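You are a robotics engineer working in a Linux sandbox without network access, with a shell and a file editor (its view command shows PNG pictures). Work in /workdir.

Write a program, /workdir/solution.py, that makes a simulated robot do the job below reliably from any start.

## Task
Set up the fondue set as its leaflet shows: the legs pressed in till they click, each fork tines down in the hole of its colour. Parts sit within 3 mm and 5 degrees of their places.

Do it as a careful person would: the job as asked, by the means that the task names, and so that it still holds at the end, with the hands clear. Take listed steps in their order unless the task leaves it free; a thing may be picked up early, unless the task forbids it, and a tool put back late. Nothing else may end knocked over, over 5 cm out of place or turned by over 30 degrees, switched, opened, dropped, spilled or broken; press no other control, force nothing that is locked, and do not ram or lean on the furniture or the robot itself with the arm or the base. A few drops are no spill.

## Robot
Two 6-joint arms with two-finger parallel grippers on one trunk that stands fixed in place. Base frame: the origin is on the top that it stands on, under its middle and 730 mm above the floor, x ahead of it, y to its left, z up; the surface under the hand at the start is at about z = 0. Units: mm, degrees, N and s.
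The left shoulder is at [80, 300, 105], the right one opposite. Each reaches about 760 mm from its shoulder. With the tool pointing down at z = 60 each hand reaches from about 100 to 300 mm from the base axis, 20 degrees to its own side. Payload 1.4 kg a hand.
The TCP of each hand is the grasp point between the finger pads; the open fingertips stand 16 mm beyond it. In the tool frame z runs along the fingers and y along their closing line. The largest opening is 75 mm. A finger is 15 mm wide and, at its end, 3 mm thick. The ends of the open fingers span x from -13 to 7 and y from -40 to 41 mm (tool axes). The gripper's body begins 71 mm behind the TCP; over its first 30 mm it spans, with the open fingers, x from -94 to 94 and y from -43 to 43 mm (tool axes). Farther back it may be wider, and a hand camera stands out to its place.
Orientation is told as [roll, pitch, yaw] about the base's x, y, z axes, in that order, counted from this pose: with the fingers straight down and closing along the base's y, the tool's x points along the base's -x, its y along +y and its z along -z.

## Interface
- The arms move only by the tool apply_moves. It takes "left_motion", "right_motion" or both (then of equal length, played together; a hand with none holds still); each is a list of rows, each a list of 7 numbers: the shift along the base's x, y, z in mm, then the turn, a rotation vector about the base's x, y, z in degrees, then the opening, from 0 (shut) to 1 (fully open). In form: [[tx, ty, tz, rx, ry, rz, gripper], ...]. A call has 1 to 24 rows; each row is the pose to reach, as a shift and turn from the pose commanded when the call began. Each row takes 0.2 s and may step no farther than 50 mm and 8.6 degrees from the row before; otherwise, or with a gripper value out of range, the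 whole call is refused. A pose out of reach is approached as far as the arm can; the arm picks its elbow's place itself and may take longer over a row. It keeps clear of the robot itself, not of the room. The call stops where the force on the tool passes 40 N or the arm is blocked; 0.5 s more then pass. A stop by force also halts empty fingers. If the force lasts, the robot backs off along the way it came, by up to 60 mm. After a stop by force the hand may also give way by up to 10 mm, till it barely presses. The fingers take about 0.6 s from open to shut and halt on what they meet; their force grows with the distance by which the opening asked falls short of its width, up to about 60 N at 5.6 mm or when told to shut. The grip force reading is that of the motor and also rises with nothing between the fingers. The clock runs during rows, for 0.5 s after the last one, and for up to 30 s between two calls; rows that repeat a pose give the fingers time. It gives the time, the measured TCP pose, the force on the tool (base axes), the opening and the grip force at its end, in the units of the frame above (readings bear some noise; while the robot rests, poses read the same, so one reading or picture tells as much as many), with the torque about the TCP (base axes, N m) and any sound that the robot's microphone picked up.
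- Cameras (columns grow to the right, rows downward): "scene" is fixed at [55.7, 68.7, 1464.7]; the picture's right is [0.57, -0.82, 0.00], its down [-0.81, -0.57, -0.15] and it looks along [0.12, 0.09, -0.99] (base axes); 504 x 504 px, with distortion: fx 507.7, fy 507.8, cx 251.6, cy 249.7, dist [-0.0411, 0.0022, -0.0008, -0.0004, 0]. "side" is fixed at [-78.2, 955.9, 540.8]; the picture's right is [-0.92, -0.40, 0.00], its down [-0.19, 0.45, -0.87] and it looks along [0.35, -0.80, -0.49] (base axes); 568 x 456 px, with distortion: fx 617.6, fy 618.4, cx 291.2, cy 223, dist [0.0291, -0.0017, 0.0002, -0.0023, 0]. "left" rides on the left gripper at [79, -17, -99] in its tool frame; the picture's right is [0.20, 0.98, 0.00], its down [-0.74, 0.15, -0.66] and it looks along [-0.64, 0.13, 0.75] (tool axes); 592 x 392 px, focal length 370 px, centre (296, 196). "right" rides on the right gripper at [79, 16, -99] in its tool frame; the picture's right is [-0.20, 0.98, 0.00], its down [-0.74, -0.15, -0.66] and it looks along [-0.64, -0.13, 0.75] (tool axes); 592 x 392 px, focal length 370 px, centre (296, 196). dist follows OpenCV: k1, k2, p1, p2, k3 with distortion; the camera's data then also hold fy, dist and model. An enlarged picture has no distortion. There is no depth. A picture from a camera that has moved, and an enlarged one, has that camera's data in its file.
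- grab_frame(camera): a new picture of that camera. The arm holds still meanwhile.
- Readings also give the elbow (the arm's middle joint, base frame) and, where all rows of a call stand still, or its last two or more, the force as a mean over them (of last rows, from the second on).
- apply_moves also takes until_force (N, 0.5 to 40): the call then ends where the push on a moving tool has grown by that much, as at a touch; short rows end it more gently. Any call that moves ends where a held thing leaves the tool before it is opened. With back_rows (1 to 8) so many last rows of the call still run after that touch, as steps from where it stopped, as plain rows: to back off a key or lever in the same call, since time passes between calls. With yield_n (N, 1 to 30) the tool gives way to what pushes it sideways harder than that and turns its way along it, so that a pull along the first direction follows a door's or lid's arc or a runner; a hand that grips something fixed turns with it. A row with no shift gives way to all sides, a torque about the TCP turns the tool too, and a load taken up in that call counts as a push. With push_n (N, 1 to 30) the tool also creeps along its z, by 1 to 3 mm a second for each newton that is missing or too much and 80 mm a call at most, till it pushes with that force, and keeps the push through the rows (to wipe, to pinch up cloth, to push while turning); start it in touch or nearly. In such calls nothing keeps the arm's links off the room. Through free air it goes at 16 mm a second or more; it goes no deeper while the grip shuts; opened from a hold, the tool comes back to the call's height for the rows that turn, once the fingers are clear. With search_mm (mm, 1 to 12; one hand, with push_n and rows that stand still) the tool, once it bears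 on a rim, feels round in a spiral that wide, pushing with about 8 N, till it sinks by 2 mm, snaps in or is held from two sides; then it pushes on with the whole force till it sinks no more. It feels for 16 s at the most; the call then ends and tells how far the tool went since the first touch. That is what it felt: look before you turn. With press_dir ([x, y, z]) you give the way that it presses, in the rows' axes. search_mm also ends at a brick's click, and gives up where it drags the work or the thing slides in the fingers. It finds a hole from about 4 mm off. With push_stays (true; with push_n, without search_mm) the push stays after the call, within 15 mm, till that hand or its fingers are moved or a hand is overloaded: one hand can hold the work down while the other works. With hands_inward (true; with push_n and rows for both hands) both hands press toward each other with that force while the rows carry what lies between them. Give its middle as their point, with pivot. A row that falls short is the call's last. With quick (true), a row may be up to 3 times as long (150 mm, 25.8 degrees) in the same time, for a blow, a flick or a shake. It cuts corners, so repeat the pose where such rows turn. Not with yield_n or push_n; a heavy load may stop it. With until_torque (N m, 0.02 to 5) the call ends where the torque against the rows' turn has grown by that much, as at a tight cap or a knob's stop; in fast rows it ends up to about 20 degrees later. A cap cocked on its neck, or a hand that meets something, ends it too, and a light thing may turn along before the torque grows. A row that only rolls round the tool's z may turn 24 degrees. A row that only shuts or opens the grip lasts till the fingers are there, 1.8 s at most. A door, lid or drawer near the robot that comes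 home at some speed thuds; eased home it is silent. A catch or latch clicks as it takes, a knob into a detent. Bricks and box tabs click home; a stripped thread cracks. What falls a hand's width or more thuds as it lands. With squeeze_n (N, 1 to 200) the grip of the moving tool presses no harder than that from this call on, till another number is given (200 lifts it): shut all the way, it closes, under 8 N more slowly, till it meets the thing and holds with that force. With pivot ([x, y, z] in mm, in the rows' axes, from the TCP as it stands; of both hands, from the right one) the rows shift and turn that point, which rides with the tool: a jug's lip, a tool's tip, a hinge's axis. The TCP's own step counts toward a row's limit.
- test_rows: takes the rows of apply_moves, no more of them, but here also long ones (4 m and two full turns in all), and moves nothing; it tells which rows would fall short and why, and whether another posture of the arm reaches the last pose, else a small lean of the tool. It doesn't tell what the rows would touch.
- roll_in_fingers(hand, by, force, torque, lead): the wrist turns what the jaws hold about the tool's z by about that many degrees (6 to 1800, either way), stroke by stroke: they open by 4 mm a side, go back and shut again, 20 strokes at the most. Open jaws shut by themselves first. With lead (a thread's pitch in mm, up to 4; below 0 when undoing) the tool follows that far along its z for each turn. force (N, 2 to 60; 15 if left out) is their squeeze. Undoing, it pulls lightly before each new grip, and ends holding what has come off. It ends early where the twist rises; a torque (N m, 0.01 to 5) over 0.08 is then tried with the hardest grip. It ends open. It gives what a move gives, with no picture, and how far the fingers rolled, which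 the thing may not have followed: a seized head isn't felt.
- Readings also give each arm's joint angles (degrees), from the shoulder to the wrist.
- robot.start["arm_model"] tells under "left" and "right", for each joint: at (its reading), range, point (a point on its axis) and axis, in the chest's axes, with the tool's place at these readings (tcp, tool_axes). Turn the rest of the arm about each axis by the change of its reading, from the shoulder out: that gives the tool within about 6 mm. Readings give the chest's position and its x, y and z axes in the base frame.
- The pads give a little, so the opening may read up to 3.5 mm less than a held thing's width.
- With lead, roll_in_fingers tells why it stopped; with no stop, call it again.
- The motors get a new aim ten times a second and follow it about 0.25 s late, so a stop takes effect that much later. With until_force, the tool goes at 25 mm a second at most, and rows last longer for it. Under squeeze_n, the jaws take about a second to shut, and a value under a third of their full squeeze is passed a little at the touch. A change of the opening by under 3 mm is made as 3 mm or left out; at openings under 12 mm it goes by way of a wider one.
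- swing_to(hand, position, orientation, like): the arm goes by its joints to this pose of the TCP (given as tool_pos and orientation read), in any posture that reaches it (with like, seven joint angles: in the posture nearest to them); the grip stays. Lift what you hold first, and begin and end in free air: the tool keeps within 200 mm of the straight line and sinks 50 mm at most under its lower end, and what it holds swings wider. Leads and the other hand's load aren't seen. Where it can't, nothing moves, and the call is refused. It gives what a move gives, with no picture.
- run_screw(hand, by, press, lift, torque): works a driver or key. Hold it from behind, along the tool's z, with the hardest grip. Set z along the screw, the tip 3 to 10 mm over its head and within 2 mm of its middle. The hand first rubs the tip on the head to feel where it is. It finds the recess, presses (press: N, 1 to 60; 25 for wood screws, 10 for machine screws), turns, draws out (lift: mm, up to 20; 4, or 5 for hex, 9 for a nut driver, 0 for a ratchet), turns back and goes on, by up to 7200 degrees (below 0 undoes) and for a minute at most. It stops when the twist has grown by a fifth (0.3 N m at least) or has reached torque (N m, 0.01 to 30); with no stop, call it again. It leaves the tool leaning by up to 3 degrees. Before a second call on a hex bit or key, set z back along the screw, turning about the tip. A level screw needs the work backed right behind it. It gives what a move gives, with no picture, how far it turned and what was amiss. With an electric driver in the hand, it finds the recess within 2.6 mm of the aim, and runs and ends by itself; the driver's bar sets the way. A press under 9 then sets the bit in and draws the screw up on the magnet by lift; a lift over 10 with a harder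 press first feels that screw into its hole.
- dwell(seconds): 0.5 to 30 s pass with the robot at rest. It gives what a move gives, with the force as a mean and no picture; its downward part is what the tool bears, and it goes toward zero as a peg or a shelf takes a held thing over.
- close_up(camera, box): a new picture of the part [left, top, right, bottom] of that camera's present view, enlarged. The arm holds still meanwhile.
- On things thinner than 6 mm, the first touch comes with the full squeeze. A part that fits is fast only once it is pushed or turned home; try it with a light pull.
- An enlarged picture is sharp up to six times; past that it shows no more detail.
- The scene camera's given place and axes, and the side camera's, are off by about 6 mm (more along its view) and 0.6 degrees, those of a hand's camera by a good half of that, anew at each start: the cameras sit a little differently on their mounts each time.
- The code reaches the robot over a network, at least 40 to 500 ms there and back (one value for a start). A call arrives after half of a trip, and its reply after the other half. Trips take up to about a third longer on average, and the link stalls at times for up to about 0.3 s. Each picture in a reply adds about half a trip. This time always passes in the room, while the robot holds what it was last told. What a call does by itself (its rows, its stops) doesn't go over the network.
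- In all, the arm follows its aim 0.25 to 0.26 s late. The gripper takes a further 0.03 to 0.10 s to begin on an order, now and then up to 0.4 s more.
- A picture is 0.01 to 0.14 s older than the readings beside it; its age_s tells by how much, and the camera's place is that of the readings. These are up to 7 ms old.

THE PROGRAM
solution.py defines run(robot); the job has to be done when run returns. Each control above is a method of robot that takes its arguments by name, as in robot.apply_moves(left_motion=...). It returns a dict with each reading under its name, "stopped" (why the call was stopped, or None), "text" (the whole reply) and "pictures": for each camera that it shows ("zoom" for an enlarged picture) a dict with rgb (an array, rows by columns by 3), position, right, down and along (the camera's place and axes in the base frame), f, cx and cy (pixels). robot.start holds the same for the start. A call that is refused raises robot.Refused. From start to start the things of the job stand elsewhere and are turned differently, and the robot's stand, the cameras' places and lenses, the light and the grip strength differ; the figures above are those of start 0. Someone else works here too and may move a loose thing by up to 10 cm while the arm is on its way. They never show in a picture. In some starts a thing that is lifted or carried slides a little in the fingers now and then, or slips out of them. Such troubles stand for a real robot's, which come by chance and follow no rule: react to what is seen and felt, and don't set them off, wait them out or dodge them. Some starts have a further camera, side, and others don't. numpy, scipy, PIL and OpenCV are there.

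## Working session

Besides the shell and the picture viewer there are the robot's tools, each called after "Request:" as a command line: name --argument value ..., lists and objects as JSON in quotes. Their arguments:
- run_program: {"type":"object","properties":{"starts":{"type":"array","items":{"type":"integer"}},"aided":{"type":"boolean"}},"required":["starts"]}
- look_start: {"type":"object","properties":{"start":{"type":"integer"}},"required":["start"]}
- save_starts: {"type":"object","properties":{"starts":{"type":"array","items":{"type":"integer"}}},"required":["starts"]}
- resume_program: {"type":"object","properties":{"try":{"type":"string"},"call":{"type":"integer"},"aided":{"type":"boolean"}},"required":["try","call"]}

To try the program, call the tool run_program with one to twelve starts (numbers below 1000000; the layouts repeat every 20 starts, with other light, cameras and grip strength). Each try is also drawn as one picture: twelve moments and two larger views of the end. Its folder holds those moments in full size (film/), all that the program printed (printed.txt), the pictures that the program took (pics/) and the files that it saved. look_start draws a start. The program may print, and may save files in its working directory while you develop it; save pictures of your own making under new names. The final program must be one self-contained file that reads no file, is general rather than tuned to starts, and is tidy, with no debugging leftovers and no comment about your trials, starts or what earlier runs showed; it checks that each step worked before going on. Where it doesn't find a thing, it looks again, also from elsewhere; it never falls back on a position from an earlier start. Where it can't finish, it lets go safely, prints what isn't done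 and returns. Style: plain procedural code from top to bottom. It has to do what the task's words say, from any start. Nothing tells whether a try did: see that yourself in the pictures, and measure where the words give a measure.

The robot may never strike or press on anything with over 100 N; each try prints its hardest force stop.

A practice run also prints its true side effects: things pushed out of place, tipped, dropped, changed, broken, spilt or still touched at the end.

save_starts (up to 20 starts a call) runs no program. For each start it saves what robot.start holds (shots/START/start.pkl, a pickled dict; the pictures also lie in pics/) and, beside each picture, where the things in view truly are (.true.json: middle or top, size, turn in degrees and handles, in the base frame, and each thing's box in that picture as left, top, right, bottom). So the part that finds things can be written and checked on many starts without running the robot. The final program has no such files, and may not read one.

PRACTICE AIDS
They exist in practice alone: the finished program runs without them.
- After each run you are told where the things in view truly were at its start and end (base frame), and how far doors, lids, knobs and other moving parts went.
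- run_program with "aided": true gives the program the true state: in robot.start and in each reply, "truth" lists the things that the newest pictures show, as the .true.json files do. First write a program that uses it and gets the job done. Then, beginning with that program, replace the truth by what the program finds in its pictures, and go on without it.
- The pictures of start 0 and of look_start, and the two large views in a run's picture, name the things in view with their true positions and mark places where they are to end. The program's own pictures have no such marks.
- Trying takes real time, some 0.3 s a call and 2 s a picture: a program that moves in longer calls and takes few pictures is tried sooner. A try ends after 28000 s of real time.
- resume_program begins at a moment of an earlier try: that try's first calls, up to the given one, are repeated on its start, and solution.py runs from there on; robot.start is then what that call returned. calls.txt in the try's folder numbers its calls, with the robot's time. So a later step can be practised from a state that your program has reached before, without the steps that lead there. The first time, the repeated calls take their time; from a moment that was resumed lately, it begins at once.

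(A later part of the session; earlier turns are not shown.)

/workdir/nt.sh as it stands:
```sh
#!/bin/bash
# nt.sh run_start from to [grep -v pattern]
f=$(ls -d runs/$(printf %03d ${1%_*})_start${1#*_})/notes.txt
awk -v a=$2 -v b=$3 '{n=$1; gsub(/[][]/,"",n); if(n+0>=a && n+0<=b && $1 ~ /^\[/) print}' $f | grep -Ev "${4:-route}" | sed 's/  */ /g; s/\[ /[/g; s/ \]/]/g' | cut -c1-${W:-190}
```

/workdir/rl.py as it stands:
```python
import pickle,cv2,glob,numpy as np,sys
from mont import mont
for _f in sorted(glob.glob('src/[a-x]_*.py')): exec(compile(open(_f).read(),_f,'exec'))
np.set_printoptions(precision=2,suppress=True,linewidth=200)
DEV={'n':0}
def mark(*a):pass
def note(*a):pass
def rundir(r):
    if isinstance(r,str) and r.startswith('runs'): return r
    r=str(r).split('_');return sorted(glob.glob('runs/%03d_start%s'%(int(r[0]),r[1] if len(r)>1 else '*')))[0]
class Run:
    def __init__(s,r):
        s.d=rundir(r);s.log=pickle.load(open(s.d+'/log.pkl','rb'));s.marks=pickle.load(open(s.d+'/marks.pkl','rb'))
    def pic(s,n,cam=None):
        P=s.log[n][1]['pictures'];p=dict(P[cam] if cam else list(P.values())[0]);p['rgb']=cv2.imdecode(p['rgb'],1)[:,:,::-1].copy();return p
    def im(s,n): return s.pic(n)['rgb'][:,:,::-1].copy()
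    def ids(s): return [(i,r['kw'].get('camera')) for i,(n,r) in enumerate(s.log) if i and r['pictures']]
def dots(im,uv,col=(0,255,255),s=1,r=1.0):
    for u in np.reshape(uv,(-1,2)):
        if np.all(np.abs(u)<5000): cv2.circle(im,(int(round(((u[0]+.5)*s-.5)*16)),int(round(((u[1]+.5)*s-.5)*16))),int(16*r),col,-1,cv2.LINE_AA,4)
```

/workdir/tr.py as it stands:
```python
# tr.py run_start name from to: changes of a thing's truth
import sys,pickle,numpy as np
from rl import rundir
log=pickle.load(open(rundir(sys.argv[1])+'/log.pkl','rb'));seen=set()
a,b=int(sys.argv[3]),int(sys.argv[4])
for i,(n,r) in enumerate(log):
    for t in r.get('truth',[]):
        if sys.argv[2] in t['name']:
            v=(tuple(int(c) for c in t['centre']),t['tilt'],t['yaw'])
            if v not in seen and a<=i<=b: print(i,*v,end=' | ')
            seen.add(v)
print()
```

Request:
run_program --starts '[114,115,116,117,118,119,112,104]' --aided true

```text
start 114: the program ran to its end; ended at 1642 s after 643 calls; force stops 0; side effects: none; picture: runs/024_start114/film.png
truly, at the start (base frame, mm): burner cup middle [270.0, 285.0, 24.0], turned -90.0 degrees; fuel tin middle [298.0, 201.0, 25.0], turned -153.0 degrees; burner lid middle [192.0, 117.0, 22.0], turned -98.0 degrees; pot ring middle [475.0, -55.0, 16.0], turned -90.0 degrees; fondue pot middle [378.0, 439.0, 41.0], turned -165.0 degrees; fondue fork middle [311.0, -69.0, 27.0], turned -90.0 degrees; fondue fork middle [311.0, 15.0, 27.0], turned -90.0 degrees; fondue fork middle [311.0, -111.0, 27.0], turned -90.0 degrees; fondue fork middle [311.0, -27.0, 27.0], turned -90.0 degrees; stand leg middle [235.0, 480.0, 60.0], turned -90.0 degrees; stand leg middle [235.0, 430.0, 60.0], turned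 -90.0 degrees; stand leg middle [235.0, 380.0, 60.0], turned -90.0 degrees; teal t-shirt middle [388.0, -261.0, 32.0], its own corners (two of the hem, then the upper outer ends) [[309.0, -265.0, 1.0], [381.0, -257.0, 1.0], [437.0, -359.0, 1.0], [333.0, -184.0, 1.0]], the middle of its top edge [472.0, -283.0, 5.0], 20% lying open; lid middle [665.0, -230.0, 167.0], turned -90.0 degrees; lid middle [665.0, -380.0, 167.0], turned -90.0 degrees; red napkin middle [365.0, 698.0, 17.0], its own corners [[344.0, 802.0, 1.0], [272.0, 685.0, 5.0], [356.0, 554.0, 26.0], [467.0, 754.0, 1.0]], 35% lying open
truly, at the end (base frame, mm): burner cup middle [429.0, 214.0, 42.0], turned -96.0 degrees; fuel tin middle [430.0, 215.0, 48.0], turned -114.0 degrees; burner lid middle [428.0, 212.0, 66.0], turned -49.0 degrees; pot ring middle [414.0, 185.0, 59.0], turned -53.0 degrees; fondue pot middle [378.0, 439.0, 41.0], turned -165.0 degrees; fondue fork middle [311.0, -69.0, 27.0], turned -90.0 degrees; fondue fork middle [311.0, 15.0, 27.0], turned -90.0 degrees; fondue fork middle [311.0, -111.0, 27.0], turned -90.0 degrees; fondue fork middle [311.0, -27.0, 27.0], turned -90.0 degrees; stand leg middle [401.0, 265.0, 76.0], turned -133.0 degrees; stand leg middle [401.0, 165.0, 76.0], turned -146.0 degrees; stand leg middle [488.0, 215.0, 76.0], turned -125.0 degrees; teal t-shirt middle [388.0, -261.0, 32.0], its own corners (two of the hem, then the upper outer ends) [[309.0, -265.0, 1.0], [381.0, -257.0, 1.0], [437.0, -359.0, 1.0], [333.0, -184.0, 1.0]], the middle of its top edge [472.0, -283.0, 5.0], 20% lying open; grey work board middle [370.0, 190.0, 16.0], turned -90.0 degrees; fondue base middle [434.0, 190.0, 45.0], turned -90.0 degrees; fondue set leaflet middle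 [645.0, 190.0, 133.0], turned -90.0 degrees
{'ring': 23, 'pot': 9, 'green fork': 6}
ok cup 69 154.1; ok tin 99 196.6; ok lid 127 239.1; ok leg 1 152 277.1; ok leg 2 175 313.6; ok leg 3 199 350.4; ring: the fingers don't get round the ring
ring: the ring slipped out of the fingers
Stopped: the ring couldn't be set in its place. Not done: ring, pot, red fork, yellow fork, green fork, blue fork.

start 115: the program ran to its end; ended at 1186 s after 604 calls; force stops 0; side effects: none; picture: runs/024_start115/film.png
truly, at the start (base frame, mm): burner cup middle [228.0, 415.0, 24.0], turned 135.0 degrees; fuel tin middle [220.0, 295.0, 25.0], turned -90.0 degrees; burner lid middle [147.0, 200.0, 23.0], turned 59.0 degrees; pot ring middle [425.0, 45.0, 16.0], turned -90.0 degrees; fondue pot middle [393.0, 534.0, 41.0], turned 14.0 degrees; fondue fork middle [261.0, 31.0, 27.0], turned -90.0 degrees; fondue fork middle [261.0, 115.0, 27.0], turned -90.0 degrees; fondue fork middle [261.0, -11.0, 27.0], turned -90.0 degrees; fondue fork middle [261.0, 73.0, 27.0], turned -90.0 degrees; stand leg middle [185.0, 580.0, 60.0], turned -90.0 degrees; stand leg middle [185.0, 530.0, 60.0], turned -90.0 degrees; stand leg middle [185.0, 480.0, 60.0], turned -90.0 degrees; fondue base middle [384.0, 290.0, 45.0], turned -90.0 degrees; grey work board middle [320.0, 290.0, 16.0], turned -90.0 degrees; teal t-shirt middle [338.0, -161.0, 32.0], its own corners (two of the hem, then the upper outer ends) [[259.0, -165.0, 1.0], [331.0, -157.0, 1.0], [387.0, -259.0, 1.0], [283.0, -84.0, 1.0]], the middle of its top edge [422.0, -183.0, 5.0], 20% lying open; fondue set leaflet middle [595.0, 290.0, 133.0], turned -90.0 degrees
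truly, at the end (base frame, mm): burner cup middle [380.0, 314.0, 42.0], turned 104.0 degrees; fuel tin middle [380.0, 314.0, 47.0], turned -104.0 degrees; burner lid middle [381.0, 314.0, 64.0], turned 95.0 degrees; pot ring middle [380.0, 315.0, 116.0], turned -48.0 degrees; fondue pot middle [380.0, 314.0, 146.0], turned -89.0 degrees; fondue fork middle [436.0, 198.0, 121.0], turned 86.0 degrees; fondue fork middle [401.0, 198.0, 121.0], turned 90.0 degrees; fondue fork middle [364.0, 198.0, 121.0], turned 93.0 degrees; fondue fork middle [328.0, 198.0, 121.0], turned 91.0 degrees; stand leg middle [351.0, 265.0, 76.0], turned -167.0 degrees; stand leg middle [351.0, 365.0, 76.0], turned -142.0 degrees; stand leg middle [438.0, 315.0, 76.0], turned -148.0 degrees; grey work board middle [320.0, 290.0, 16.0], turned -90.0 degrees; fondue base middle [384.0, 290.0, 45.0], turned -90.0 degrees; teal t-shirt middle [338.0, -161.0, 32.0], its own corners (two of the hem, then the upper outer ends) [[259.0, -165.0, 1.0], [331.0, -157.0, 1.0], [387.0, -259.0, 1.0], [283.0, -84.0, 1.0]], the middle of its top edge [422.0, -183.0, 5.0], 20% lying open; fondue set leaflet middle [595.0, 290.0, 133.0], turned -90.0 degrees
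{'pot': 7, 'green fork': 10, 'lid': 13}
ok cup 75 192.7; ok tin 103 238.1; lid: the lid slipped out of the fingers
ok lid 160 339.6; ok leg 1 185 382.1; ok leg 2 210 424.1; ok leg 3 233 464.1; ok ring 260 512.7; pot: the pot slipped out of the fingers
ok pot 325 645.0; ok red fork 382 745.9; ok yellow fork 450 876.6; green fork: the green fork slipped out of the fingers
ok green fork 533 1041.3; ok blue fork 603 1172.0; The fondue set is set up.

start 116: the program ran to its end; ended at 233 s after 105 calls; force stops 0; side effects: none; picture: runs/024_start116/film.png
truly, at the start (base frame, mm): burner cup middle [297.0, 382.0, 24.0], turned -11.0 degrees; fuel tin middle [275.0, 251.0, 25.0], turned 88.0 degrees; burner lid middle [153.0, 167.0, 15.0], turned 99.0 degrees; pot ring middle [475.0, 45.0, 16.0], turned -90.0 degrees; fondue pot middle [354.0, 526.0, 41.0], turned 111.0 degrees; fondue fork middle [311.0, 31.0, 27.0], turned -90.0 degrees; fondue fork middle [311.0, 115.0, 27.0], turned -90.0 degrees; fondue fork middle [311.0, -11.0, 27.0], turned -90.0 degrees; fondue fork middle [311.0, 73.0, 27.0], turned -90.0 degrees; stand leg middle [235.0, 580.0, 60.0], turned -90.0 degrees; stand leg middle [235.0, 530.0, 60.0], turned -90.0 degrees; stand leg middle [235.0, 480.0, 60.0], turned -90.0 degrees; fondue base middle [434.0, 290.0, 45.0], turned -90.0 degrees; grey work board middle [370.0, 290.0, 16.0], turned -90.0 degrees; teal t-shirt middle [388.0, -161.0, 32.0], its own corners (two of the hem, then the upper outer ends) [[309.0, -165.0, 1.0], [381.0, -157.0, 1.0], [437.0, -259.0, 1.0], [333.0, -84.0, 1.0]], the middle of its top edge [472.0, -183.0, 5.0], 20% lying open; fondue set leaflet middle [645.0, 290.0, 133.0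], turned -90.0 degrees
truly, at the end (base frame, mm): burner cup middle [430.0, 315.0, 42.0], turned -28.0 degrees; fuel tin middle [430.0, 315.0, 47.0], turned 101.0 degrees; burner lid middle [158.0, 241.0, 15.0], turned 90.0 degrees; pot ring middle [475.0, 45.0, 16.0], turned -90.0 degrees; fondue pot middle [354.0, 526.0, 41.0], turned 111.0 degrees; fondue fork middle [311.0, 31.0, 27.0], turned -90.0 degrees; fondue fork middle [311.0, 115.0, 27.0], turned -90.0 degrees; fondue fork middle [311.0, -11.0, 27.0], turned -90.0 degrees; fondue fork middle [311.0, 73.0, 27.0], turned -90.0 degrees; stand leg middle [235.0, 580.0, 60.0], turned -90.0 degrees; stand leg middle [235.0, 530.0, 60.0], turned -90.0 degrees; stand leg middle [235.0, 480.0, 60.0], turned -90.0 degrees; grey work board middle [370.0, 290.0, 16.0], turned -90.0 degrees; fondue base middle [434.0, 290.0, 45.0], turned -90.0 degrees; teal t-shirt middle [388.0, -161.0, 32.0], its own corners (two of the hem, then the upper outer ends) [[309.0, -165.0, 1.0], [381.0, -157.0, 1.0], [437.0, -259.0, 1.0], [333.0, -84.0, 1.0]], the middle of its top edge [472.0, -183.0, 5.0], 20% lying open; fondue set leaflet middle [645.0, 290.0, 133.0], turned -90.0 degrees
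{'ring': 21, 'red fork': 10, 'lid': 14}
ok cup 71 173.1; ok tin 99 215.3; lid: there is no free way for the arm
lid: there is no free way for the arm
lid: there is no free way for the arm
lid: there is no free way for the arm
lid: there is no free way for the arm
lid: there is no free way for the arm
lid: there is no free way for the arm
lid: there is no free way for the arm
lid: there is no free way for the arm
lid: there is no free way for the arm
lid: there is no free way for the arm
lid: there is no free way for the arm
lid: there is no free way for the arm
lid: there is no free way for the arm
lid: there is no free way for the arm
lid: there is no free way for the arm
Stopped: the lid couldn't be set in its place. Not done: lid, leg 1, leg 2, leg 3, ring, pot, red fork, yellow fork, green fork, blue fork.

start 117: the program ran to its end; ended at 1353 s after 507 calls; force stops 0; side effects: none; picture: runs/024_start117/film.png
truly, at the start (base frame, mm): burner cup middle [271.0, 248.0, 24.0], turned 93.0 degrees; fuel tin middle [190.0, 148.0, 20.0], turned -95.0 degrees; burner lid middle [153.0, 61.0, 15.0], turned 152.0 degrees; pot ring middle [475.0, -5.0, 16.0], turned -90.0 degrees; fondue pot middle [410.0, 503.0, 41.0], turned -2.0 degrees; fondue fork middle [311.0, -19.0, 27.0], turned -90.0 degrees; fondue fork middle [311.0, 65.0, 27.0], turned -90.0 degrees; fondue fork middle [311.0, -61.0, 27.0], turned -90.0 degrees; fondue fork middle [311.0, 23.0, 27.0], turned -90.0 degrees; stand leg middle [235.0, 530.0, 60.0], turned -90.0 degrees; stand leg middle [235.0, 480.0, 60.0], turned -90.0 degrees; stand leg middle [235.0, 430.0, 60.0], turned -90.0 degrees; teal t-shirt middle [388.0, -211.0, 32.0], its own corners (two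 of the hem, then the upper outer ends) [[309.0, -215.0, 1.0], [381.0, -207.0, 1.0], [437.0, -309.0, 1.0], [333.0, -134.0, 1.0]], the middle of its top edge [472.0, -233.0, 5.0], 20% lying open; fondue base middle [434.0, 240.0, 45.0], turned -90.0 degrees; grey work board middle [370.0, 240.0, 16.0], turned -90.0 degrees; fondue set leaflet middle [645.0, 240.0, 133.0], turned -90.0 degrees
truly, at the end (base frame, mm): burner cup middle [431.0, 265.0, 42.0], turned 110.0 degrees; fuel tin middle [432.0, 264.0, 47.0], turned -37.0 degrees; burner lid middle [410.0, 210.0, 47.0], turned -145.0 degrees; pot ring middle [475.0, -5.0, 16.0], turned -90.0 degrees; fondue pot middle [410.0, 503.0, 41.0], turned -2.0 degrees; fondue fork middle [311.0, -19.0, 27.0], turned -90.0 degrees; fondue fork middle [311.0, 65.0, 27.0], turned -90.0 degrees; fondue fork middle [311.0, -61.0, 27.0], turned -90.0 degrees; fondue fork middle [311.0, 23.0, 27.0], turned -90.0 degrees; stand leg middle [235.0, 530.0, 60.0], turned -90.0 degrees; stand leg middle [235.0, 480.0, 60.0], turned -90.0 degrees; stand leg middle [235.0, 430.0, 60.0], turned -90.0 degrees; grey work board middle [370.0, 240.0, 16.0], turned -90.0 degrees; teal t-shirt middle [388.0, -211.0, 32.0], its own corners (two of the hem, then the upper outer ends) [[309.0, -215.0, 1.0], [381.0, -207.0, 1.0], [437.0, -309.0, 1.0], [333.0, -134.0, 1.0]], the middle of its top edge [472.0, -233.0, 5.0], 20% lying open; fondue base middle [434.0, 240.0, 45.0], turned -90.0 degrees; fondue set leaflet middle [645.0, 240.0, 133.0], turned -90.0 degrees
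{'ring': 21, 'red fork': 21, 'lid': 20}
ok cup 76 175.2; ok tin 104 216.6; lid: the lid slipped out of the fingers
Stopped: the lid couldn't be set in its place. Not done: lid, leg 1, leg 2, leg 3, ring, pot, red fork, yellow fork, green fork, blue fork.

start 118: the program ran to its end; ended at 1324 s after 747 calls; force stops 0; side effects: none; picture: runs/024_start118/film.png
truly, at the start (base frame, mm): burner cup middle [259.0, 159.0, 24.0], turned 61.0 degrees; fuel tin middle [273.0, 265.0, 25.0], turned -96.0 degrees; burner lid middle [175.0, 84.0, 20.0], turned -4.0 degrees; pot ring middle [475.0, -5.0, 16.0], turned -90.0 degrees; fondue pot middle [345.0, 485.0, 41.0], turned 109.0 degrees; fondue fork middle [311.0, -19.0, 27.0], turned -90.0 degrees; fondue fork middle [311.0, 65.0, 27.0], turned -90.0 degrees; fondue fork middle [311.0, -61.0, 27.0], turned -90.0 degrees; fondue fork middle [311.0, 23.0, 27.0], turned -90.0 degrees; stand leg middle [235.0, 530.0, 60.0], turned -90.0 degrees; stand leg middle [235.0, 480.0, 60.0], turned -90.0 degrees; stand leg middle [235.0, 430.0, 60.0], turned -90.0 degrees; fondue base middle [434.0, 240.0, 45.0], turned -90.0 degrees; grey work board middle [370.0, 240.0, 16.0], turned -90.0 degrees; teal t-shirt middle [388.0, -211.0, 32.0], its own corners (two of the hem, then the upper outer ends) [[309.0, -215.0, 1.0], [381.0, -207.0, 1.0], [437.0, -309.0, 1.0], [333.0, -134.0, 1.0]], the middle of its top edge [472.0, -233.0, 5.0], 20% lying open; fondue set leaflet middle [645.0, 240.0, 133.0], turned -90.0 degrees
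truly, at the end (base frame, mm): burner cup middle [430.0, 265.0, 42.0], turned 84.0 degrees; fuel tin middle [431.0, 265.0, 47.0], turned -93.0 degrees; burner lid middle [431.0, 264.0, 64.0], turned 60.0 degrees; pot ring middle [431.0, 263.0, 116.0], turned -52.0 degrees; fondue pot middle [431.0, 265.0, 146.0], turned 89.0 degrees; fondue fork middle [487.0, 149.0, 121.0], turned 93.0 degrees; fondue fork middle [451.0, 149.0, 121.0], turned 94.0 degrees; fondue fork middle [415.0, 147.0, 121.0], turned 91.0 degrees; fondue fork middle [378.0, 149.0, 121.0], turned 91.0 degrees; stand leg middle [401.0, 315.0, 76.0], turned -140.0 degrees; stand leg middle [401.0, 215.0, 76.0], turned -152.0 degrees; stand leg middle [488.0, 265.0, 76.0], turned -133.0 degrees; grey work board middle [370.0, 240.0, 16.0], turned -90.0 degrees; teal t-shirt middle [388.0, -211.0, 32.0], its own corners (two of the hem, then the upper outer ends) [[309.0, -215.0, 1.0], [381.0, -207.0, 1.0], [437.0, -309.0, 1.0], [333.0, -134.0, 1.0]], the middle of its top edge [472.0, -233.0, 5.0], 20% lying open; fondue base middle [434.0, 240.0, 45.0], turned -90.0 degrees; fondue set leaflet middle [645.0, 240.0, 133.0], turned -90.0 degrees
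{'ring': 19, 'yellow fork': 3, 'cup': 9}
cup: the cup slipped out of the fingers
ok cup 99 220.3; ok tin 129 266.1; ok lid 160 312.6; ok leg 1 185 350.6; ok leg 2 209 389.2; ok leg 3 234 428.1; ring: the ring slipped out of the fingers
ok ring 306 562.9; ok pot 341 630.0; ok red fork 467 827.6; yellow fork: the yellow fork slipped out of the fingers
ok yellow fork 579 1029.7; ok green fork 670 1181.1; ok blue fork 746 1311.0; The fondue set is set up.

start 119: the program ran to its end; ended at 1800 s after 829 calls; force stops 0; side effects: none; picture: runs/024_start119/film.png
truly, at the start (base frame, mm): burner cup middle [270.0, 285.0, 24.0], turned -90.0 degrees; fuel tin middle [266.0, 178.0, 25.0], turned 85.0 degrees; burner lid middle [179.0, 97.0, 20.0], turned 16.0 degrees; pot ring middle [495.0, -98.0, 16.0], turned -87.0 degrees; fondue pot middle [381.0, 431.0, 41.0], turned 77.0 degrees; fondue fork middle [311.0, -69.0, 27.0], turned -90.0 degrees; fondue fork middle [311.0, 15.0, 27.0], turned -90.0 degrees; fondue fork middle [311.0, -111.0, 27.0], turned -90.0 degrees; fondue fork middle [311.0, -27.0, 27.0], turned -90.0 degrees; stand leg middle [235.0, 480.0, 60.0], turned -90.0 degrees; stand leg middle [235.0, 430.0, 60.0], turned -90.0 degrees; stand leg middle [235.0, 380.0, 60.0], turned -90.0 degrees; teal t-shirt middle [388.0, -261.0, 32.0], its own corners (two of the hem, then the upper outer ends) [[309.0, -265.0, 1.0], [381.0, -257.0, 1.0], [437.0, -359.0, 1.0], [333.0, -184.0, 1.0]], the middle of its top edge [472.0, -283.0, 5.0], 20% lying open; grey work board middle [370.0, 190.0, 16.0], turned -90.0 degrees; fondue base middle [434.0, 190.0, 45.0], turned -90.0 degrees; fondue set leaflet middle [645.0, 190.0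, 133.0], turned -90.0 degrees
truly, at the end (base frame, mm): burner cup middle [430.0, 215.0, 42.0], turned -92.0 degrees; fuel tin middle [431.0, 216.0, 47.0], turned 117.0 degrees; burner lid middle [431.0, 216.0, 64.0], turned 70.0 degrees; pot ring middle [431.0, 215.0, 116.0], turned -61.0 degrees; fondue pot middle [432.0, 216.0, 146.0], turned 91.0 degrees; fondue fork middle [487.0, 98.0, 121.0], turned 90.0 degrees; fondue fork middle [451.0, 99.0, 121.0], turned 90.0 degrees; fondue fork middle [414.0, 99.0, 121.0], turned 89.0 degrees; fondue fork middle [379.0, 99.0, 121.0], turned 92.0 degrees; stand leg middle [401.0, 165.0, 76.0], turned -163.0 degrees; stand leg middle [488.0, 215.0, 76.0], turned -145.0 degrees; stand leg middle [401.0, 265.0, 76.0], turned -119.0 degrees; teal t-shirt middle [388.0, -261.0, 32.0], its own corners (two of the hem, then the upper outer ends) [[309.0, -265.0, 1.0], [381.0, -257.0, 1.0], [437.0, -359.0, 1.0], [333.0, -184.0, 1.0]], the middle of its top edge [472.0, -283.0, 5.0], 20% lying open; grey work board middle [370.0, 190.0, 16.0], turned -90.0 degrees; fondue base middle [434.0, 190.0, 45.0], turned -90.0 degrees; fondue set leaflet middle [645.0, 190.0, 133.0], turned -90.0 degrees
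{'ring': 7, 'yellow fork': 9, 'cup': 11}
cup: the cup slipped out of the fingers
ok cup 97 252.8; tin: the tin slipped out of the fingers
ok tin 155 387.8; ok lid 183 441.9; ok leg 1 208 491.4; ok leg 2 237 544.1; ok leg 3 261 591.4; ring: the ring slipped out of the fingers
ok ring 329 743.9; ok pot 397 893.5; ok red fork 556 1200.0; yellow fork: the yellow fork slipped out of the fingers
ok yellow fork 668 1443.0; ok green fork 753 1618.9; ok blue fork 828 1782.5; The fondue set is set up.

start 112: the program ran to its end; ended at 1527 s after 537 calls; force stops 0; side effects: none; picture: runs/024_start112/film.png
truly, at the start (base frame, mm): burner cup middle [236.0, 355.0, 24.0], turned -147.0 degrees; fuel tin middle [101.0, 129.0, 15.0], turned 45.0 degrees; burner lid middle [244.0, 262.0, 25.0], turned 0.0 degrees; pot ring middle [425.0, 45.0, 16.0], turned -90.0 degrees; fondue pot middle [354.0, 544.0, 41.0], turned -167.0 degrees; fondue fork middle [261.0, 31.0, 27.0], turned -90.0 degrees; fondue fork middle [261.0, 115.0, 27.0], turned -90.0 degrees; fondue fork middle [261.0, -11.0, 27.0], turned -90.0 degrees; fondue fork middle [261.0, 73.0, 27.0], turned -90.0 degrees; stand leg middle [185.0, 580.0, 60.0], turned -90.0 degrees; stand leg middle [185.0, 530.0, 60.0], turned -90.0 degrees; stand leg middle [185.0, 480.0, 60.0], turned -90.0 degrees; fondue base middle [384.0, 290.0, 45.0], turned -90.0 degrees; grey work board middle [320.0, 290.0, 16.0], turned -90.0 degrees; teal t-shirt middle [338.0, -161.0, 32.0], its own corners (two of the hem, then the upper outer ends) [[259.0, -165.0, 1.0], [331.0, -157.0, 1.0], [387.0, -259.0, 1.0], [283.0, -84.0, 1.0]], the middle of its top edge [422.0, -183.0, 5.0], 20% lying open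; fondue set leaflet middle [595.0, 290.0, 133.0], turned -90.0 degrees
truly, at the end (base frame, mm): burner cup middle [379.0, 315.0, 42.0], turned -172.0 degrees; fuel tin middle [380.0, 314.0, 47.0], turned 129.0 degrees; burner lid middle [293.0, 262.0, 26.0], turned 83.0 degrees; pot ring middle [425.0, 45.0, 16.0], turned -90.0 degrees; fondue pot middle [354.0, 544.0, 41.0], turned -167.0 degrees; fondue fork middle [261.0, 31.0, 27.0], turned -90.0 degrees; fondue fork middle [261.0, 115.0, 27.0], turned -90.0 degrees; fondue fork middle [261.0, -11.0, 27.0], turned -90.0 degrees; fondue fork middle [261.0, 73.0, 27.0], turned -90.0 degrees; stand leg middle [185.0, 580.0, 60.0], turned -90.0 degrees; stand leg middle [185.0, 530.0, 60.0], turned -90.0 degrees; stand leg middle [185.0, 480.0, 60.0], turned -90.0 degrees; grey work board middle [320.0, 290.0, 16.0], turned -90.0 degrees; fondue base middle [384.0, 290.0, 45.0], turned -90.0 degrees; teal t-shirt middle [338.0, -161.0, 32.0], its own corners (two of the hem, then the upper outer ends) [[259.0, -165.0, 1.0], [331.0, -157.0, 1.0], [387.0, -259.0, 1.0], [283.0, -84.0, 1.0]], the middle of its top edge [422.0, -183.0, 5.0], 20% lying open; fondue set leaflet middle [595.0, 290.0, 133.0], turned -90.0 degrees
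{'ring': 8, 'red fork': 23, 'lid': 14}
ok cup 81 213.6; ok tin 110 258.7; lid: the lid slipped out of the fingers
Stopped: the lid couldn't be set in its place. Not done: lid, leg 1, leg 2, leg 3, ring, pot, red fork, yellow fork, green fork, blue fork.

start 104: the program ran to its end; ended at 1672 s after 667 calls; force stops 0; side effects: none; picture: runs/024_start104/film.png
truly, at the start (base frame, mm): burner cup middle [213.0, 187.0, 24.0], turned 11.0 degrees; fuel tin middle [92.0, 120.0, 15.0], turned -127.0 degrees; burner lid middle [244.0, 304.0, 25.0], turned 79.0 degrees; pot ring middle [425.0, 45.0, 16.0], turned -90.0 degrees; fondue pot middle [306.0, 531.0, 41.0], turned 58.0 degrees; fondue fork middle [261.0, 31.0, 27.0], turned -90.0 degrees; fondue fork middle [261.0, 115.0, 27.0], turned -90.0 degrees; fondue fork middle [261.0, -11.0, 27.0], turned -90.0 degrees; fondue fork middle [261.0, 73.0, 27.0], turned -90.0 degrees; stand leg middle [185.0, 580.0, 60.0], turned -90.0 degrees; stand leg middle [185.0, 530.0, 60.0], turned -90.0 degrees; stand leg middle [185.0, 480.0, 60.0], turned -90.0 degrees; fondue base middle [384.0, 290.0, 45.0], turned -90.0 degrees; grey work board middle [320.0, 290.0, 16.0], turned -90.0 degrees; teal t-shirt middle [338.0, -161.0, 32.0], its own corners (two of the hem, then the upper outer ends) [[259.0, -165.0, 1.0], [331.0, -157.0, 1.0], [387.0, -259.0, 1.0], [283.0, -84.0, 1.0]], the middle of its top edge [422.0, -183.0, 5.0], 20% lying open; fondue set leaflet middle [595.0, 290.0, 133.0], turned -90.0 degrees
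truly, at the end (base frame, mm): burner cup middle [379.0, 315.0, 42.0], turned 43.0 degrees; fuel tin middle [379.0, 314.0, 47.0], turned -131.0 degrees; burner lid middle [379.0, 315.0, 64.0], turned 75.0 degrees; pot ring middle [437.0, 136.0, 50.0], turned -77.0 degrees; fondue pot middle [306.0, 531.0, 41.0], turned 58.0 degrees; fondue fork middle [261.0, 31.0, 27.0], turned -90.0 degrees; fondue fork middle [261.0, 115.0, 27.0], turned -90.0 degrees; fondue fork middle [261.0, -11.0, 27.0], turned -90.0 degrees; fondue fork middle [261.0, 73.0, 27.0], turned -90.0 degrees; stand leg middle [351.0, 265.0, 76.0], turned -158.0 degrees; stand leg middle [438.0, 315.0, 76.0], turned -148.0 degrees; stand leg middle [351.0, 365.0, 76.0], turned -125.0 degrees; grey work board middle [320.0, 290.0, 16.0], turned -90.0 degrees; fondue base middle [384.0, 290.0, 45.0], turned -90.0 degrees; teal t-shirt middle [338.0, -161.0, 32.0], its own corners (two of the hem, then the upper outer ends) [[259.0, -165.0, 1.0], [331.0, -157.0, 1.0], [387.0, -259.0, 1.0], [283.0, -84.0, 1.0]], the middle of its top edge [422.0, -183.0, 5.0], 20% lying open; fondue set leaflet middle [595.0, 290.0, 133.0], turned -90.0 degrees
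{'ring': 13, 'red fork': 15, 'lid': 4}
ok cup 77 195.5; ok tin 110 244.3; lid: the lid slipped out of the fingers
ok lid 168 341.5; ok leg 1 195 384.6; ok leg 2 221 425.4; ok leg 3 245 465.8; ring: the ring slipped out of the fingers
Stopped: the ring couldn't be set in its place. Not done: ring, pot, red fork, yellow fork, green fork, blue fork.
```

```bash
cd /workdir && W=170 ./nt.sh 24_116 98 105 'zzzz' | head -40; python3 tr.py 24_116 lid 0 105 | tail -5
```

```text
[98] play left 22 215.30 at [412.65 324.47 106.28] lag [0.42 0.18 -0.38] F [0.0, 0.3, 0.1] w 52.80 0.10 
[99] base 0.99 [0.13 -0.74 -0.46 0.03 -0.1 -0.09]
[99] base 0.91 [0.18 -0.43 -0.35 0.16 -0.18 0.]
[99] part tin 2 0.86 0.78 [0.46 -0.37 -2.08 -0.18 -0.05 0.] [422.43 318.3 31.69]
[99] evidence tin [0.83 0.89] [73, 74]
[99] in place? tin [-0. 0.11 -0.01] [-0.19 0.07 0.]
[99] viewpoints left 218 -10.61 [1. 1.]
[99] route 405.00 ends [28.8 24.64] tried 0 0 0.30
[100] play left 15 219.90 at [136.55 183.03 63.24] lag [-0.88 -0.07 0.8] F [0.1, -0.1, 0.6] w 52.80 0.10 
[101] route 201.85 ends [24.3 25.53] tried 80.00 -50.00 0.15
[102] play left 24 225.70 at [137.41 179.17 63.53] lag [0.37 -0.59 0.43] F [1.1, -1.0, 1.3] w 52.80 0.00 
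[103] play left 1 226.70 at [137.41 179.17 63.53] lag [0.37 -0.59 0.43] F [0.4, -1.9, 1.4] w 52.80 0.10 
[104] part lid 2 0.41 0.50 [-2.27 -2.93 0.37 -0.16 0.32 1.45] [143.44 166.93 0.37]
[104] part lid 2 0.40 0.51 [-2.28 -2.96 0.33 -0.03 0.39 46.44] [143.42 166.9 0.33]
[104] route 10699.79 ends [-11.22 68.] tried 200.00 -50.00 0.00
[104] FAILED lid there is no free way for the arm
[104] route 10700.02 ends [-11.01 68.] tried 200.00 -50.00 0.00
[104] FAILED lid there is no free way for the arm
[104] route 10700.12 ends [-10.93 68.] tried 200.00 -50.00 0.00
[104] FAILED lid there is no free way for the arm
[104] route 10700.15 ends [-10.9 68.] tried 200.00 -50.00 0.00
[104] FAILED lid there is no free way for the arm
[104] route 10700.17 ends [-10.89 68.] tried 200.00 -50.00 0.00
[104] FAILED lid there is no free way for the arm
[104] route 10700.17 ends [-10.88 68.] tried 200.00 -50.00 0.00
[104] FAILED lid there is no free way for the arm
[104] route 10700.18 ends [-10.88 68.] tried 200.00 -50.00 0.00
[104] FAILED lid there is no free way for the arm
[104] route 10700.18 ends [-10.88 68.] tried 200.00 -50.00 0.00
[104] FAILED lid there is no free way for the arm
[104] route 10700.18 ends [-10.88 68.] tried 200.00 -50.00 0.00
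[104] FAILED lid there is no free way for the arm
[104] route 10700.18 ends [-10.88 68.] tried 200.00 -50.00 0.00
[104] FAILED lid there is no free way for the arm
[104] route 10700.18 ends [-10.88 68.] tried 200.00 -50.00 0.00
[104] FAILED lid there is no free way for the arm
[104] route 10700.18 ends [-10.88 68.] tried 200.00 -50.00 0.00
[104] FAILED lid there is no free way for the arm
[104] route 10700.18 ends [-10.88 68.] tried 200.00 -50.00 0.00
[104] FAILED lid there is no free way for the arm
0 (153, 167, 15) 0 99.0 | 1 (665, -280, 167) 0 -90.0 | 1 (665, -130, 167) 0 -90.0 | 102 (158, 241, 15) 0 90.0 | 
```

View /workdir/runs/024_start116/film.png

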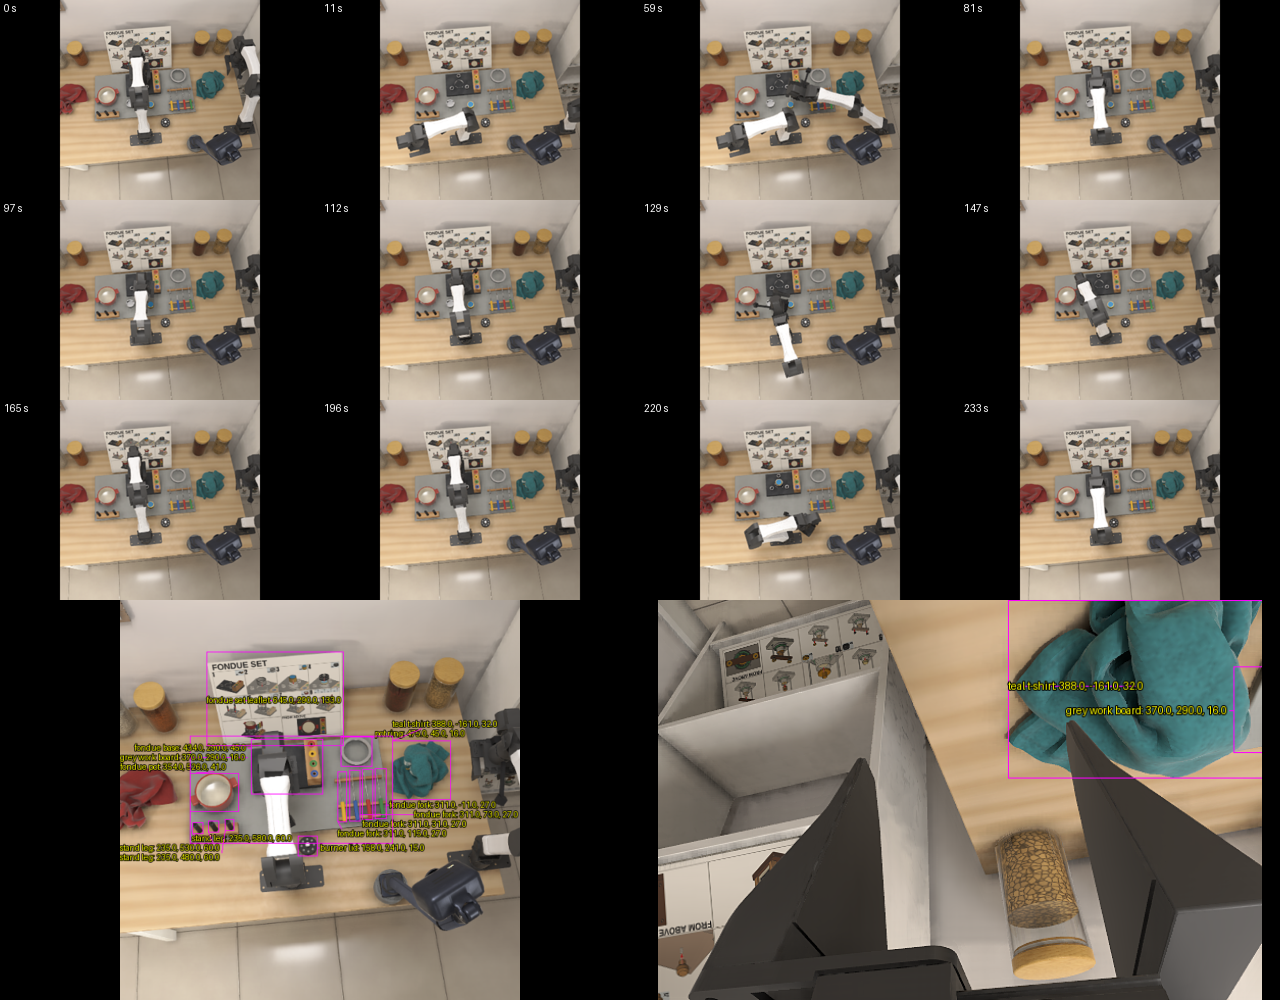

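```bash
cd /workdir && cat show.py tr.py; for s in 112 117; do python3 tr.py 24_$s 'burner lid' 0 900; echo; done; for s in 114 104; do python3 tr.py 24_$s 'ring' 0 900; echo; done; python3 tr.py 24_119 'tin' 0 200; ls runs/024_start112/film
```

```text
# usage: show.py run cols scale ids...   (ids may be a-b ranges); draws the last fit of each shape on each picture
from rl import *
R=Run(sys.argv[1]);cols=int(sys.argv[2]);sc=float(sys.argv[3]);have=dict(R.ids());ids=[];plain=False;crop=None
for a in sys.argv[4:]:
    if a=='plain': plain=True
    elif a.startswith('crop='): crop=list(map(int,a[5:].split(',')))
    elif a.startswith('cam='): ids=[i for i in ids if have[i] in a[4:].split(',')]
    elif '-' in a: lo,hi=map(int,a.split('-'));ids+=[i for i in have if lo<=i<=hi]
    elif int(a) in have: ids.append(int(a))
ims=[]
for n in ids:
    im=cv2.resize(R.im(n),None,fx=sc,fy=sc,interpolation=cv2.INTER_CUBIC if sc>=1 else cv2.INTER_AREA);fits={}
    for _,k,d in R.marks:
        if k=='fit':
            for f in d:
                if f[0]==n: fits[f[4]]=f
    t=str(n)
    for name,f in fits.items():
        if not plain: dots(im,f[1][f[2]>0],(0,255,0) if name=='base_shape' else (255,0,255),sc,0.8)
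        t+=' %s %.2f'%(name[:4],f[5])
    if crop: im=im[int(crop[1]*sc):int(crop[3]*sc),int(crop[0]*sc):int(crop[2]*sc)].copy()
    cv2.putText(im,t,(3,im.shape[0]-5),0,0.45,(0,0,0),3);cv2.putText(im,t,(3,im.shape[0]-5),0,0.45,(0,255,255),1);ims.append(im)
mont(ims,'v/a.png',cols,1,False);print(ids)
# tr.py run_start name from to: changes of a thing's truth
import sys,pickle,numpy as np
from rl import rundir
log=pickle.load(open(rundir(sys.argv[1])+'/log.pkl','rb'));seen=set()
a,b=int(sys.argv[3]),int(sys.argv[4])
for i,(n,r) in enumerate(log):
    for t in r.get('truth',[]):
        if sys.argv[2] in t['name']:
            v=(tuple(int(c) for c in t['centre']),t['tilt'],t['yaw'])
            if v not in seen and a<=i<=b: print(i,*v,end=' | ')
            seen.add(v)
print()
0 (244, 262, 25) 0 0.0 | 121 (244, 262, 25) 0 -1.0 | 122 (245, 262, 69) 0 -1.0 | 124 (293, 262, 26) 165 83.0 | 

0 (153, 61, 15) 0 152.0 | 115 (153, 61, 58) 0 152.0 | 117 (410, 210, 47) 7 -145.0 | 

0 (475, -55, 16) 0 -90.0 | 219 (475, -57, 16) 0 -92.0 | 220 (474, -58, 58) 3 -92.0 | 221 (473, -57, 56) 3 -92.0 | 222 (428, 212, 153) 0 -57.0 | 224 (414, 185, 59) 25 -53.0 | 

0 (425, 45, 16) 0 -90.0 | 256 (426, 44, 16) 0 -92.0 | 257 (425, 44, 57) 0 -92.0 | 258 (425, 44, 58) 0 -92.0 | 259 (437, 136, 50) 42 -77.0 | 

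0 (266, 178, 25) 0 85.0 | 107 (266, 179, 25) 0 86.0 | 108 (266, 178, 25) 0 93.0 | 136 (265, 178, 25) 0 93.0 | 137 (266, 178, 69) 0 93.0 | 139 (430, 212, 93) 0 117.0 | 141 (430, 213, 77) 0 117.0 | 143 (431, 216, 73) 0 117.0 | 144 (431, 216, 74) 0 117.0 | 146 (429, 216, 63) 0 117.0 | 147 (431, 216, 49) 0 117.0 | 148 (431, 215, 49) 0 117.0 | 150 (431, 215, 47) 0 117.0 | 176 (431, 216, 47) 0 117.0 | 
00_0s.png
01_74s.png
02_119s.png
03_163s.png
04_239s.png
05_344s.png
06_491s.png
07_697s.png
08_974s.png
09_1139s.png
10_1335s.png
11_1527s.png
```

```bash
cd /workdir && W=150 ./nt.sh 24_112 118 230 'route|play|viewpoints|^\[[0-9]*\] base' | head -60
```

```text
[119] part lid 1 0.99 0.96 [-0.34 0.29 0.06 0.02 0.05 0.05] [241.4 260.77 9.2]
[123] held lid near [-0.26 0.14 0.08 -0.2 0.05 -0.01] gain 1.00 0.94 [-0.28 0.14 0.12 -0.21 0.07 -0.02]
[123] place lid 36 0.99 [378.09 311.16 48.7 0. 0. 9.19]
[125] FAILED lid the lid slipped out of the fingers
[131] part lid 2 0.26 0.23 [-2.87 4.95 -9.31 -7.42 -3.39 6.6] [376.6 315.04 39.54]
[131] part lid 2 0.49 0.35 [-4.15 0.27 -15.16 10.49 -18.09 -42.53] [379.5 313.02 34.48]
[131] part lid 2 0.29 0.21 [-5.06 -5.94 -15.18 -7.22 -4.61 -17.18] [376.74 312.51 35.41]
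[131] part lid 2 0.17 0.16 [-3.92 0.7 14.07 -16.32 -0.21 19.98] [366.75 310.65 65.12]
[131] part lid 2 0.15 0.20 [9.72 -5.69 7.39 -6.98 -12.98 4.43] [384.05 299.97 58.13]
[131] part lid 2 0.26 0.22 [-3.26 5.77 -14.94 2.57 3.07 17.42] [377.05 309.98 36.05]
[131] part lid 2 0.34 0.28 [-5.67 2.35 -14.36 12.44 3.85 -3.99] [379.18 312.34 35.9]
[131] part lid 2 0.29 0.28 [-5.64 -5.82 -14.43 -10.55 2.56 18.19] [378.38 310.15 35.91]
[144] leads lid 0.50 0.25[292. 260. 25.]0 0.24[291. 260. 25.]0 0.21[293. 262. 25.]0
[148] leads lid 0.56 0.27[291. 266. 25.]0 0.25[292. 260. 25.]0 0.24[291. 260. 25.]0
[150] leads lid 0.54 0.27[291. 266. 25.]0 0.25[292. 260. 25.]0 0.24[291. 260. 25.]0
[153] leads lid 0.52 0.28[299. 257. 25.]0 0.27[291. 266. 25.]0 0.25[292. 260. 25.]0
[156] leads lid 0.51 0.28[299. 257. 25.]0 0.27[291. 266. 25.]0 0.25[292. 260. 25.]0
[158] leads lid 0.49 0.29[290. 264. 25.]0 0.28[299. 257. 25.]0 0.27[291. 266. 25.]0
[160] leads lid 0.47 0.29[290. 264. 25.]0 0.28[299. 257. 25.]0 0.27[291. 266. 25.]0
[164] leads lid 0.45 0.34[291. 254. 25.]0 0.29[290. 264. 25.]0 0.28[299. 257. 25.]0
[167] leads lid 0.43 0.34[291. 254. 25.]0 0.29[290. 264. 25.]0 0.28[299. 257. 25.]0
[170] leads lid 0.41 0.34[291. 254. 25.]0 0.29[290. 264. 25.]0 0.28[299. 257. 25.]0
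[173] leads lid 0.40 0.34[291. 254. 25.]0 0.29[290. 264. 25.]0 0.28[299. 257. 25.]0
[176] leads lid 0.38 0.37[294. 257. 25.]0 0.34[291. 254. 25.]0 0.29[290. 264. 25.]0
[178] leads lid 0.36 0.37[294. 257. 25.]0 0.34[291. 254. 25.]0 0.29[290. 264. 25.]0
[182] part lid 2 0.21 0.17 [-4.93 1.97 2.65 2.39 -9.89 8.78] [291.56 259.95 12.89]
[182] part lid 2 0.24 0.14 [-4.01 3.43 2.13 -3.24 -3.5 17.01] [290.99 259.89 12.18]
[182] part lid 2 0.20 0.18 [-3.84 -1.37 8.25 -14.6 -8.83 6.12] [291.42 261.09 19.28]
[182] part lid 2 0.18 0.19 [-2.85 -1.19 9.35 1.62 -10.61 -22.05] [288.2 262.66 21.25]
[182] part lid 2 0.17 0.17 [-0.64 6.54 7.13 -0.53 -9.9 -1.92] [287.95 259.49 18.77]
[182] part lid 2 0.18 0.16 [-5.04 7.79 7.66 2.38 -6.14 -5.08] [289.52 256.84 20.05]
[182] part lid 2 0.20 0.16 [-5.71 4. 5.58 2.46 10.18 -0.45] [293.37 257.36 17.]
[182] part lid 2 0.20 0.19 [-6.02 0.93 6.73 -7.2 8.33 15.51] [292.32 262.36 18.03]
[195] leads lid 0.50 0.16[200. 96. 25.]0 0.15[199. 12. 25.]0 0.14[415. 39. 25.]0
[200] leads lid 0.56 0.16[200. 96. 25.]0 0.15[199. 12. 25.]0 0.14[52. 375. 15.]0
[202] leads lid 0.54 0.17[81. 361. 15.]0 0.17[68. 299. 15.]0 0.16[200. 96. 25.]0
[204] leads lid 0.52 0.17[81. 361. 15.]0 0.17[68. 299. 15.]0 0.16[200. 96. 25.]0
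[206] leads lid 0.51 0.18[353. 674. 15.]0 0.17[81. 361. 15.]0 0.17[68. 299. 15.]0
[208] leads lid 0.49 0.24[320. 375. 42.]0 0.21[342. 409. 42.]0 0.21[357. 428. 25.]0
[210] leads lid 0.47 0.24[320. 375. 42.]0 0.21[63. 312. 15.]0 0.21[342. 409. 42.]0
[212] leads lid 0.45 0.24[320. 375. 42.]0 0.21[63. 312. 15.]0 0.21[342. 409. 42.]0
[214] leads lid 0.43 0.28[396. 369. 42.]0 0.24[320. 375. 42.]0 0.21[63. 312. 15.]0
[217] leads lid 0.41 0.28[396. 369. 42.]0 0.24[320. 375. 42.]0 0.21[63. 312. 15.]0
[221] leads lid 0.40 0.28[396. 369. 42.]0 0.24[320. 375. 42.]0 0.21[63. 312. 15.]0
[223] leads lid 0.38 0.28[396. 369. 42.]0 0.24[320. 375. 42.]0 0.24[509. 309. 15.]0
[226] leads lid 0.36 0.29[296. 459. 25.]0 0.28[396. 369. 42.]0 0.24[320. 375. 42.]0
```

```bash
cd /workdir && W=130 ./nt.sh 24_117 117 200 'route|play|viewpoints|^\[[0-9]*\] base' | awk '!/part lid/ || $5>0.3' | head -24; python3 show.py 24_117 3 0.7 119-150 cam=left | tail -1
```

```text
[118] FAILED lid the lid slipped out of the fingers
[124] part lid 2 0.40 0.33 [-3.37 -0.89 -17.52 -8.18 -9.24 -0.27] [427.39 282.29 31.53]
[124] part lid 2 0.34 0.24 [-3.74 4.96 -13.58 3.01 -2.1 19.83] [427.89 282.9 37.47]
[124] part lid 2 0.34 0.26 [-5.61 4.13 -13.13 -2.18 3.63 -17.37] [427.74 282.77 38.09]
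[137] leads lid 0.50 0.14[387. 214. 42.]0 0.12[417. 212. 42.]0 0.10[384. 261. 42.]0
[141] leads lid 0.56 0.22[513. 207. 25.]0 0.22[527. 197. 15.]0 0.22[513. 199. 25.]0
[144] leads lid 0.54 0.22[513. 207. 25.]0 0.22[527. 197. 15.]0 0.22[513. 199. 25.]0
[146] leads lid 0.52 0.22[513. 207. 25.]0 0.22[527. 197. 15.]0 0.22[513. 199. 25.]0
[148] leads lid 0.51 0.22[513. 207. 25.]0 0.22[527. 197. 15.]0 0.22[513. 199. 25.]0
[151] leads lid 0.49 0.24[550. 318. 15.]0 0.23[517. 327. 25.]0 0.23[496. 323. 42.]0
[153] leads lid 0.47 0.24[550. 318. 15.]0 0.23[517. 327. 25.]0 0.23[496. 323. 42.]0
[155] leads lid 0.45 0.24[550. 318. 15.]0 0.23[517. 327. 25.]0 0.23[496. 323. 42.]0
[157] leads lid 0.43 0.24[550. 318. 15.]0 0.23[517. 327. 25.]0 0.23[496. 323. 42.]0
[159] leads lid 0.41 0.24[550. 318. 15.]0 0.23[517. 327. 25.]0 0.23[496. 323. 42.]0
[162] leads lid 0.40 0.24[550. 318. 15.]0 0.23[517. 327. 25.]0 0.23[496. 323. 42.]0
[164] leads lid 0.38 0.24[550. 318. 15.]0 0.23[517. 327. 25.]0 0.23[496. 323. 42.]0
[167] leads lid 0.36 0.24[550. 318. 15.]0 0.23[517. 327. 25.]0 0.23[496. 323. 42.]0
[179] leads lid 0.50 0.20[251. 62. 25.]0 0.18[252. -23. 25.]0 0.17[250. 23. 25.]0
[184] leads lid 0.56 0.20[251. 62. 25.]0 0.18[252. -23. 25.]0 0.17[250. 23. 25.]0
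[186] leads lid 0.54 0.20[251. 62. 25.]0 0.18[252. -23. 25.]0 0.17[250. 23. 25.]0
[188] leads lid 0.52 0.21[334. 574. 25.]0 0.20[251. 62. 25.]0 0.18[252. -23. 25.]0
[190] leads lid 0.51 0.21[334. 574. 25.]0 0.20[251. 62. 25.]0 0.18[252. -23. 25.]0
[192] leads lid 0.49 0.21[334. 574. 25.]0 0.20[251. 62. 25.]0 0.18[373. 651. 15.]0
[195] leads lid 0.47 0.23[331. -122. 15.]0 0.21[334. 574. 25.]0 0.20[251. 62. 25.]0
[122, 124, 141, 144, 146, 148]
```

View /workdir/v/a.png

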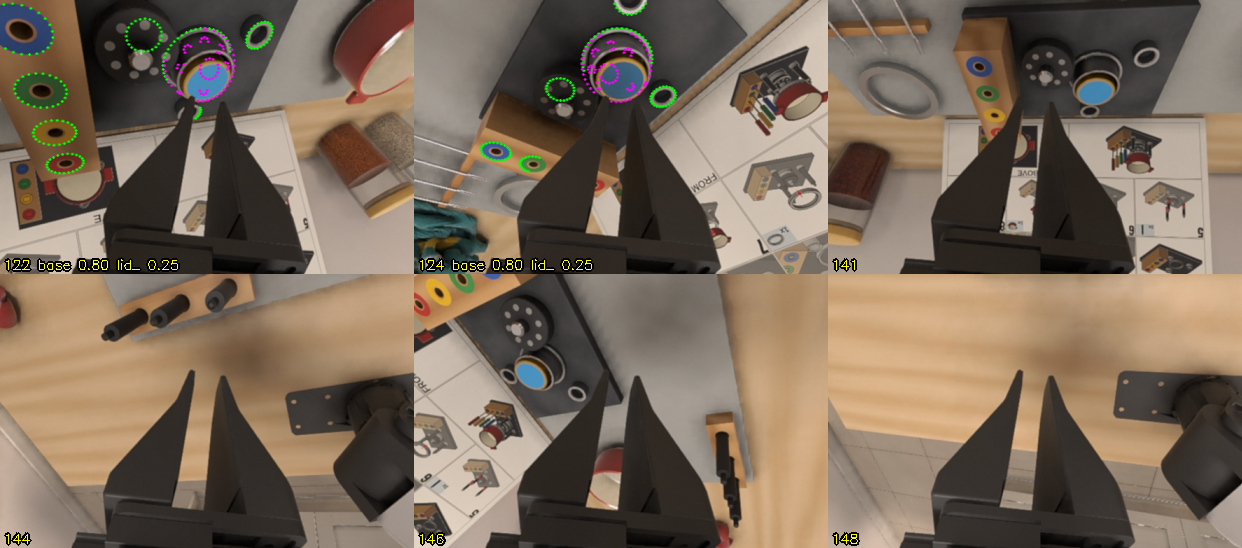

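```bash
cd /workdir && for f in $(grep -l "slipped" runs/0[01]*/printed.txt runs/02[01]*/printed.txt); do d=$(dirname $f); r=$(echo $d | sed 's/runs\/0*//; s/start//'); grep "FAILED.*slipped" $d/notes.txt | while read l; do n=$(echo $l | sed 's/^\[\([0-9]*\)\].*/\1/'); nm=$(echo $l | awk '{print $3}'); case $nm in lid) nm='burner lid';; red|yellow|green|blue) nm=fork;; esac; echo -n "$r [$n] $nm: "; python3 tr.py $r "$nm" $((n-4)) $((n+12)) | cut -c1-200; done; done 2>&1 | tail -20
```

```text
12_5 [110] burner lid: 108 (170, 215, 70) 0 -122.0 | 110 (265, 230, 25) 0 -106.0 | 
18_63 [219] ring: 216 (428, 44, 16) 0 -87.0 | 217 (427, 44, 59) 0 -87.0 | 218 (428, 44, 60) 0 -87.0 | 219 (379, 84, 30) 165 63.0 | 220 (372, 88, 26) 169 67.0 | 
19_73 [209] ring: 208 (479, -6, 17) 0 -86.0 | 209 (479, -5, 16) 0 -86.0 | 
19_79 [229] ring: 227 (493, -97, 57) 0 -87.0 | 228 (494, -92, 38) 23 -87.0 | 229 (497, -87, 16) 0 -89.0 | 
20_81 [118] burner lid: 117 (158, -349, 15) 0 -95.0 | 118 (164, -349, 15) 0 -100.0 | 
21_107 [93] tin: 91 (277, 268, 70) 0 -120.0 | 93 (321, 215, 32) 90 1.0 | 
```

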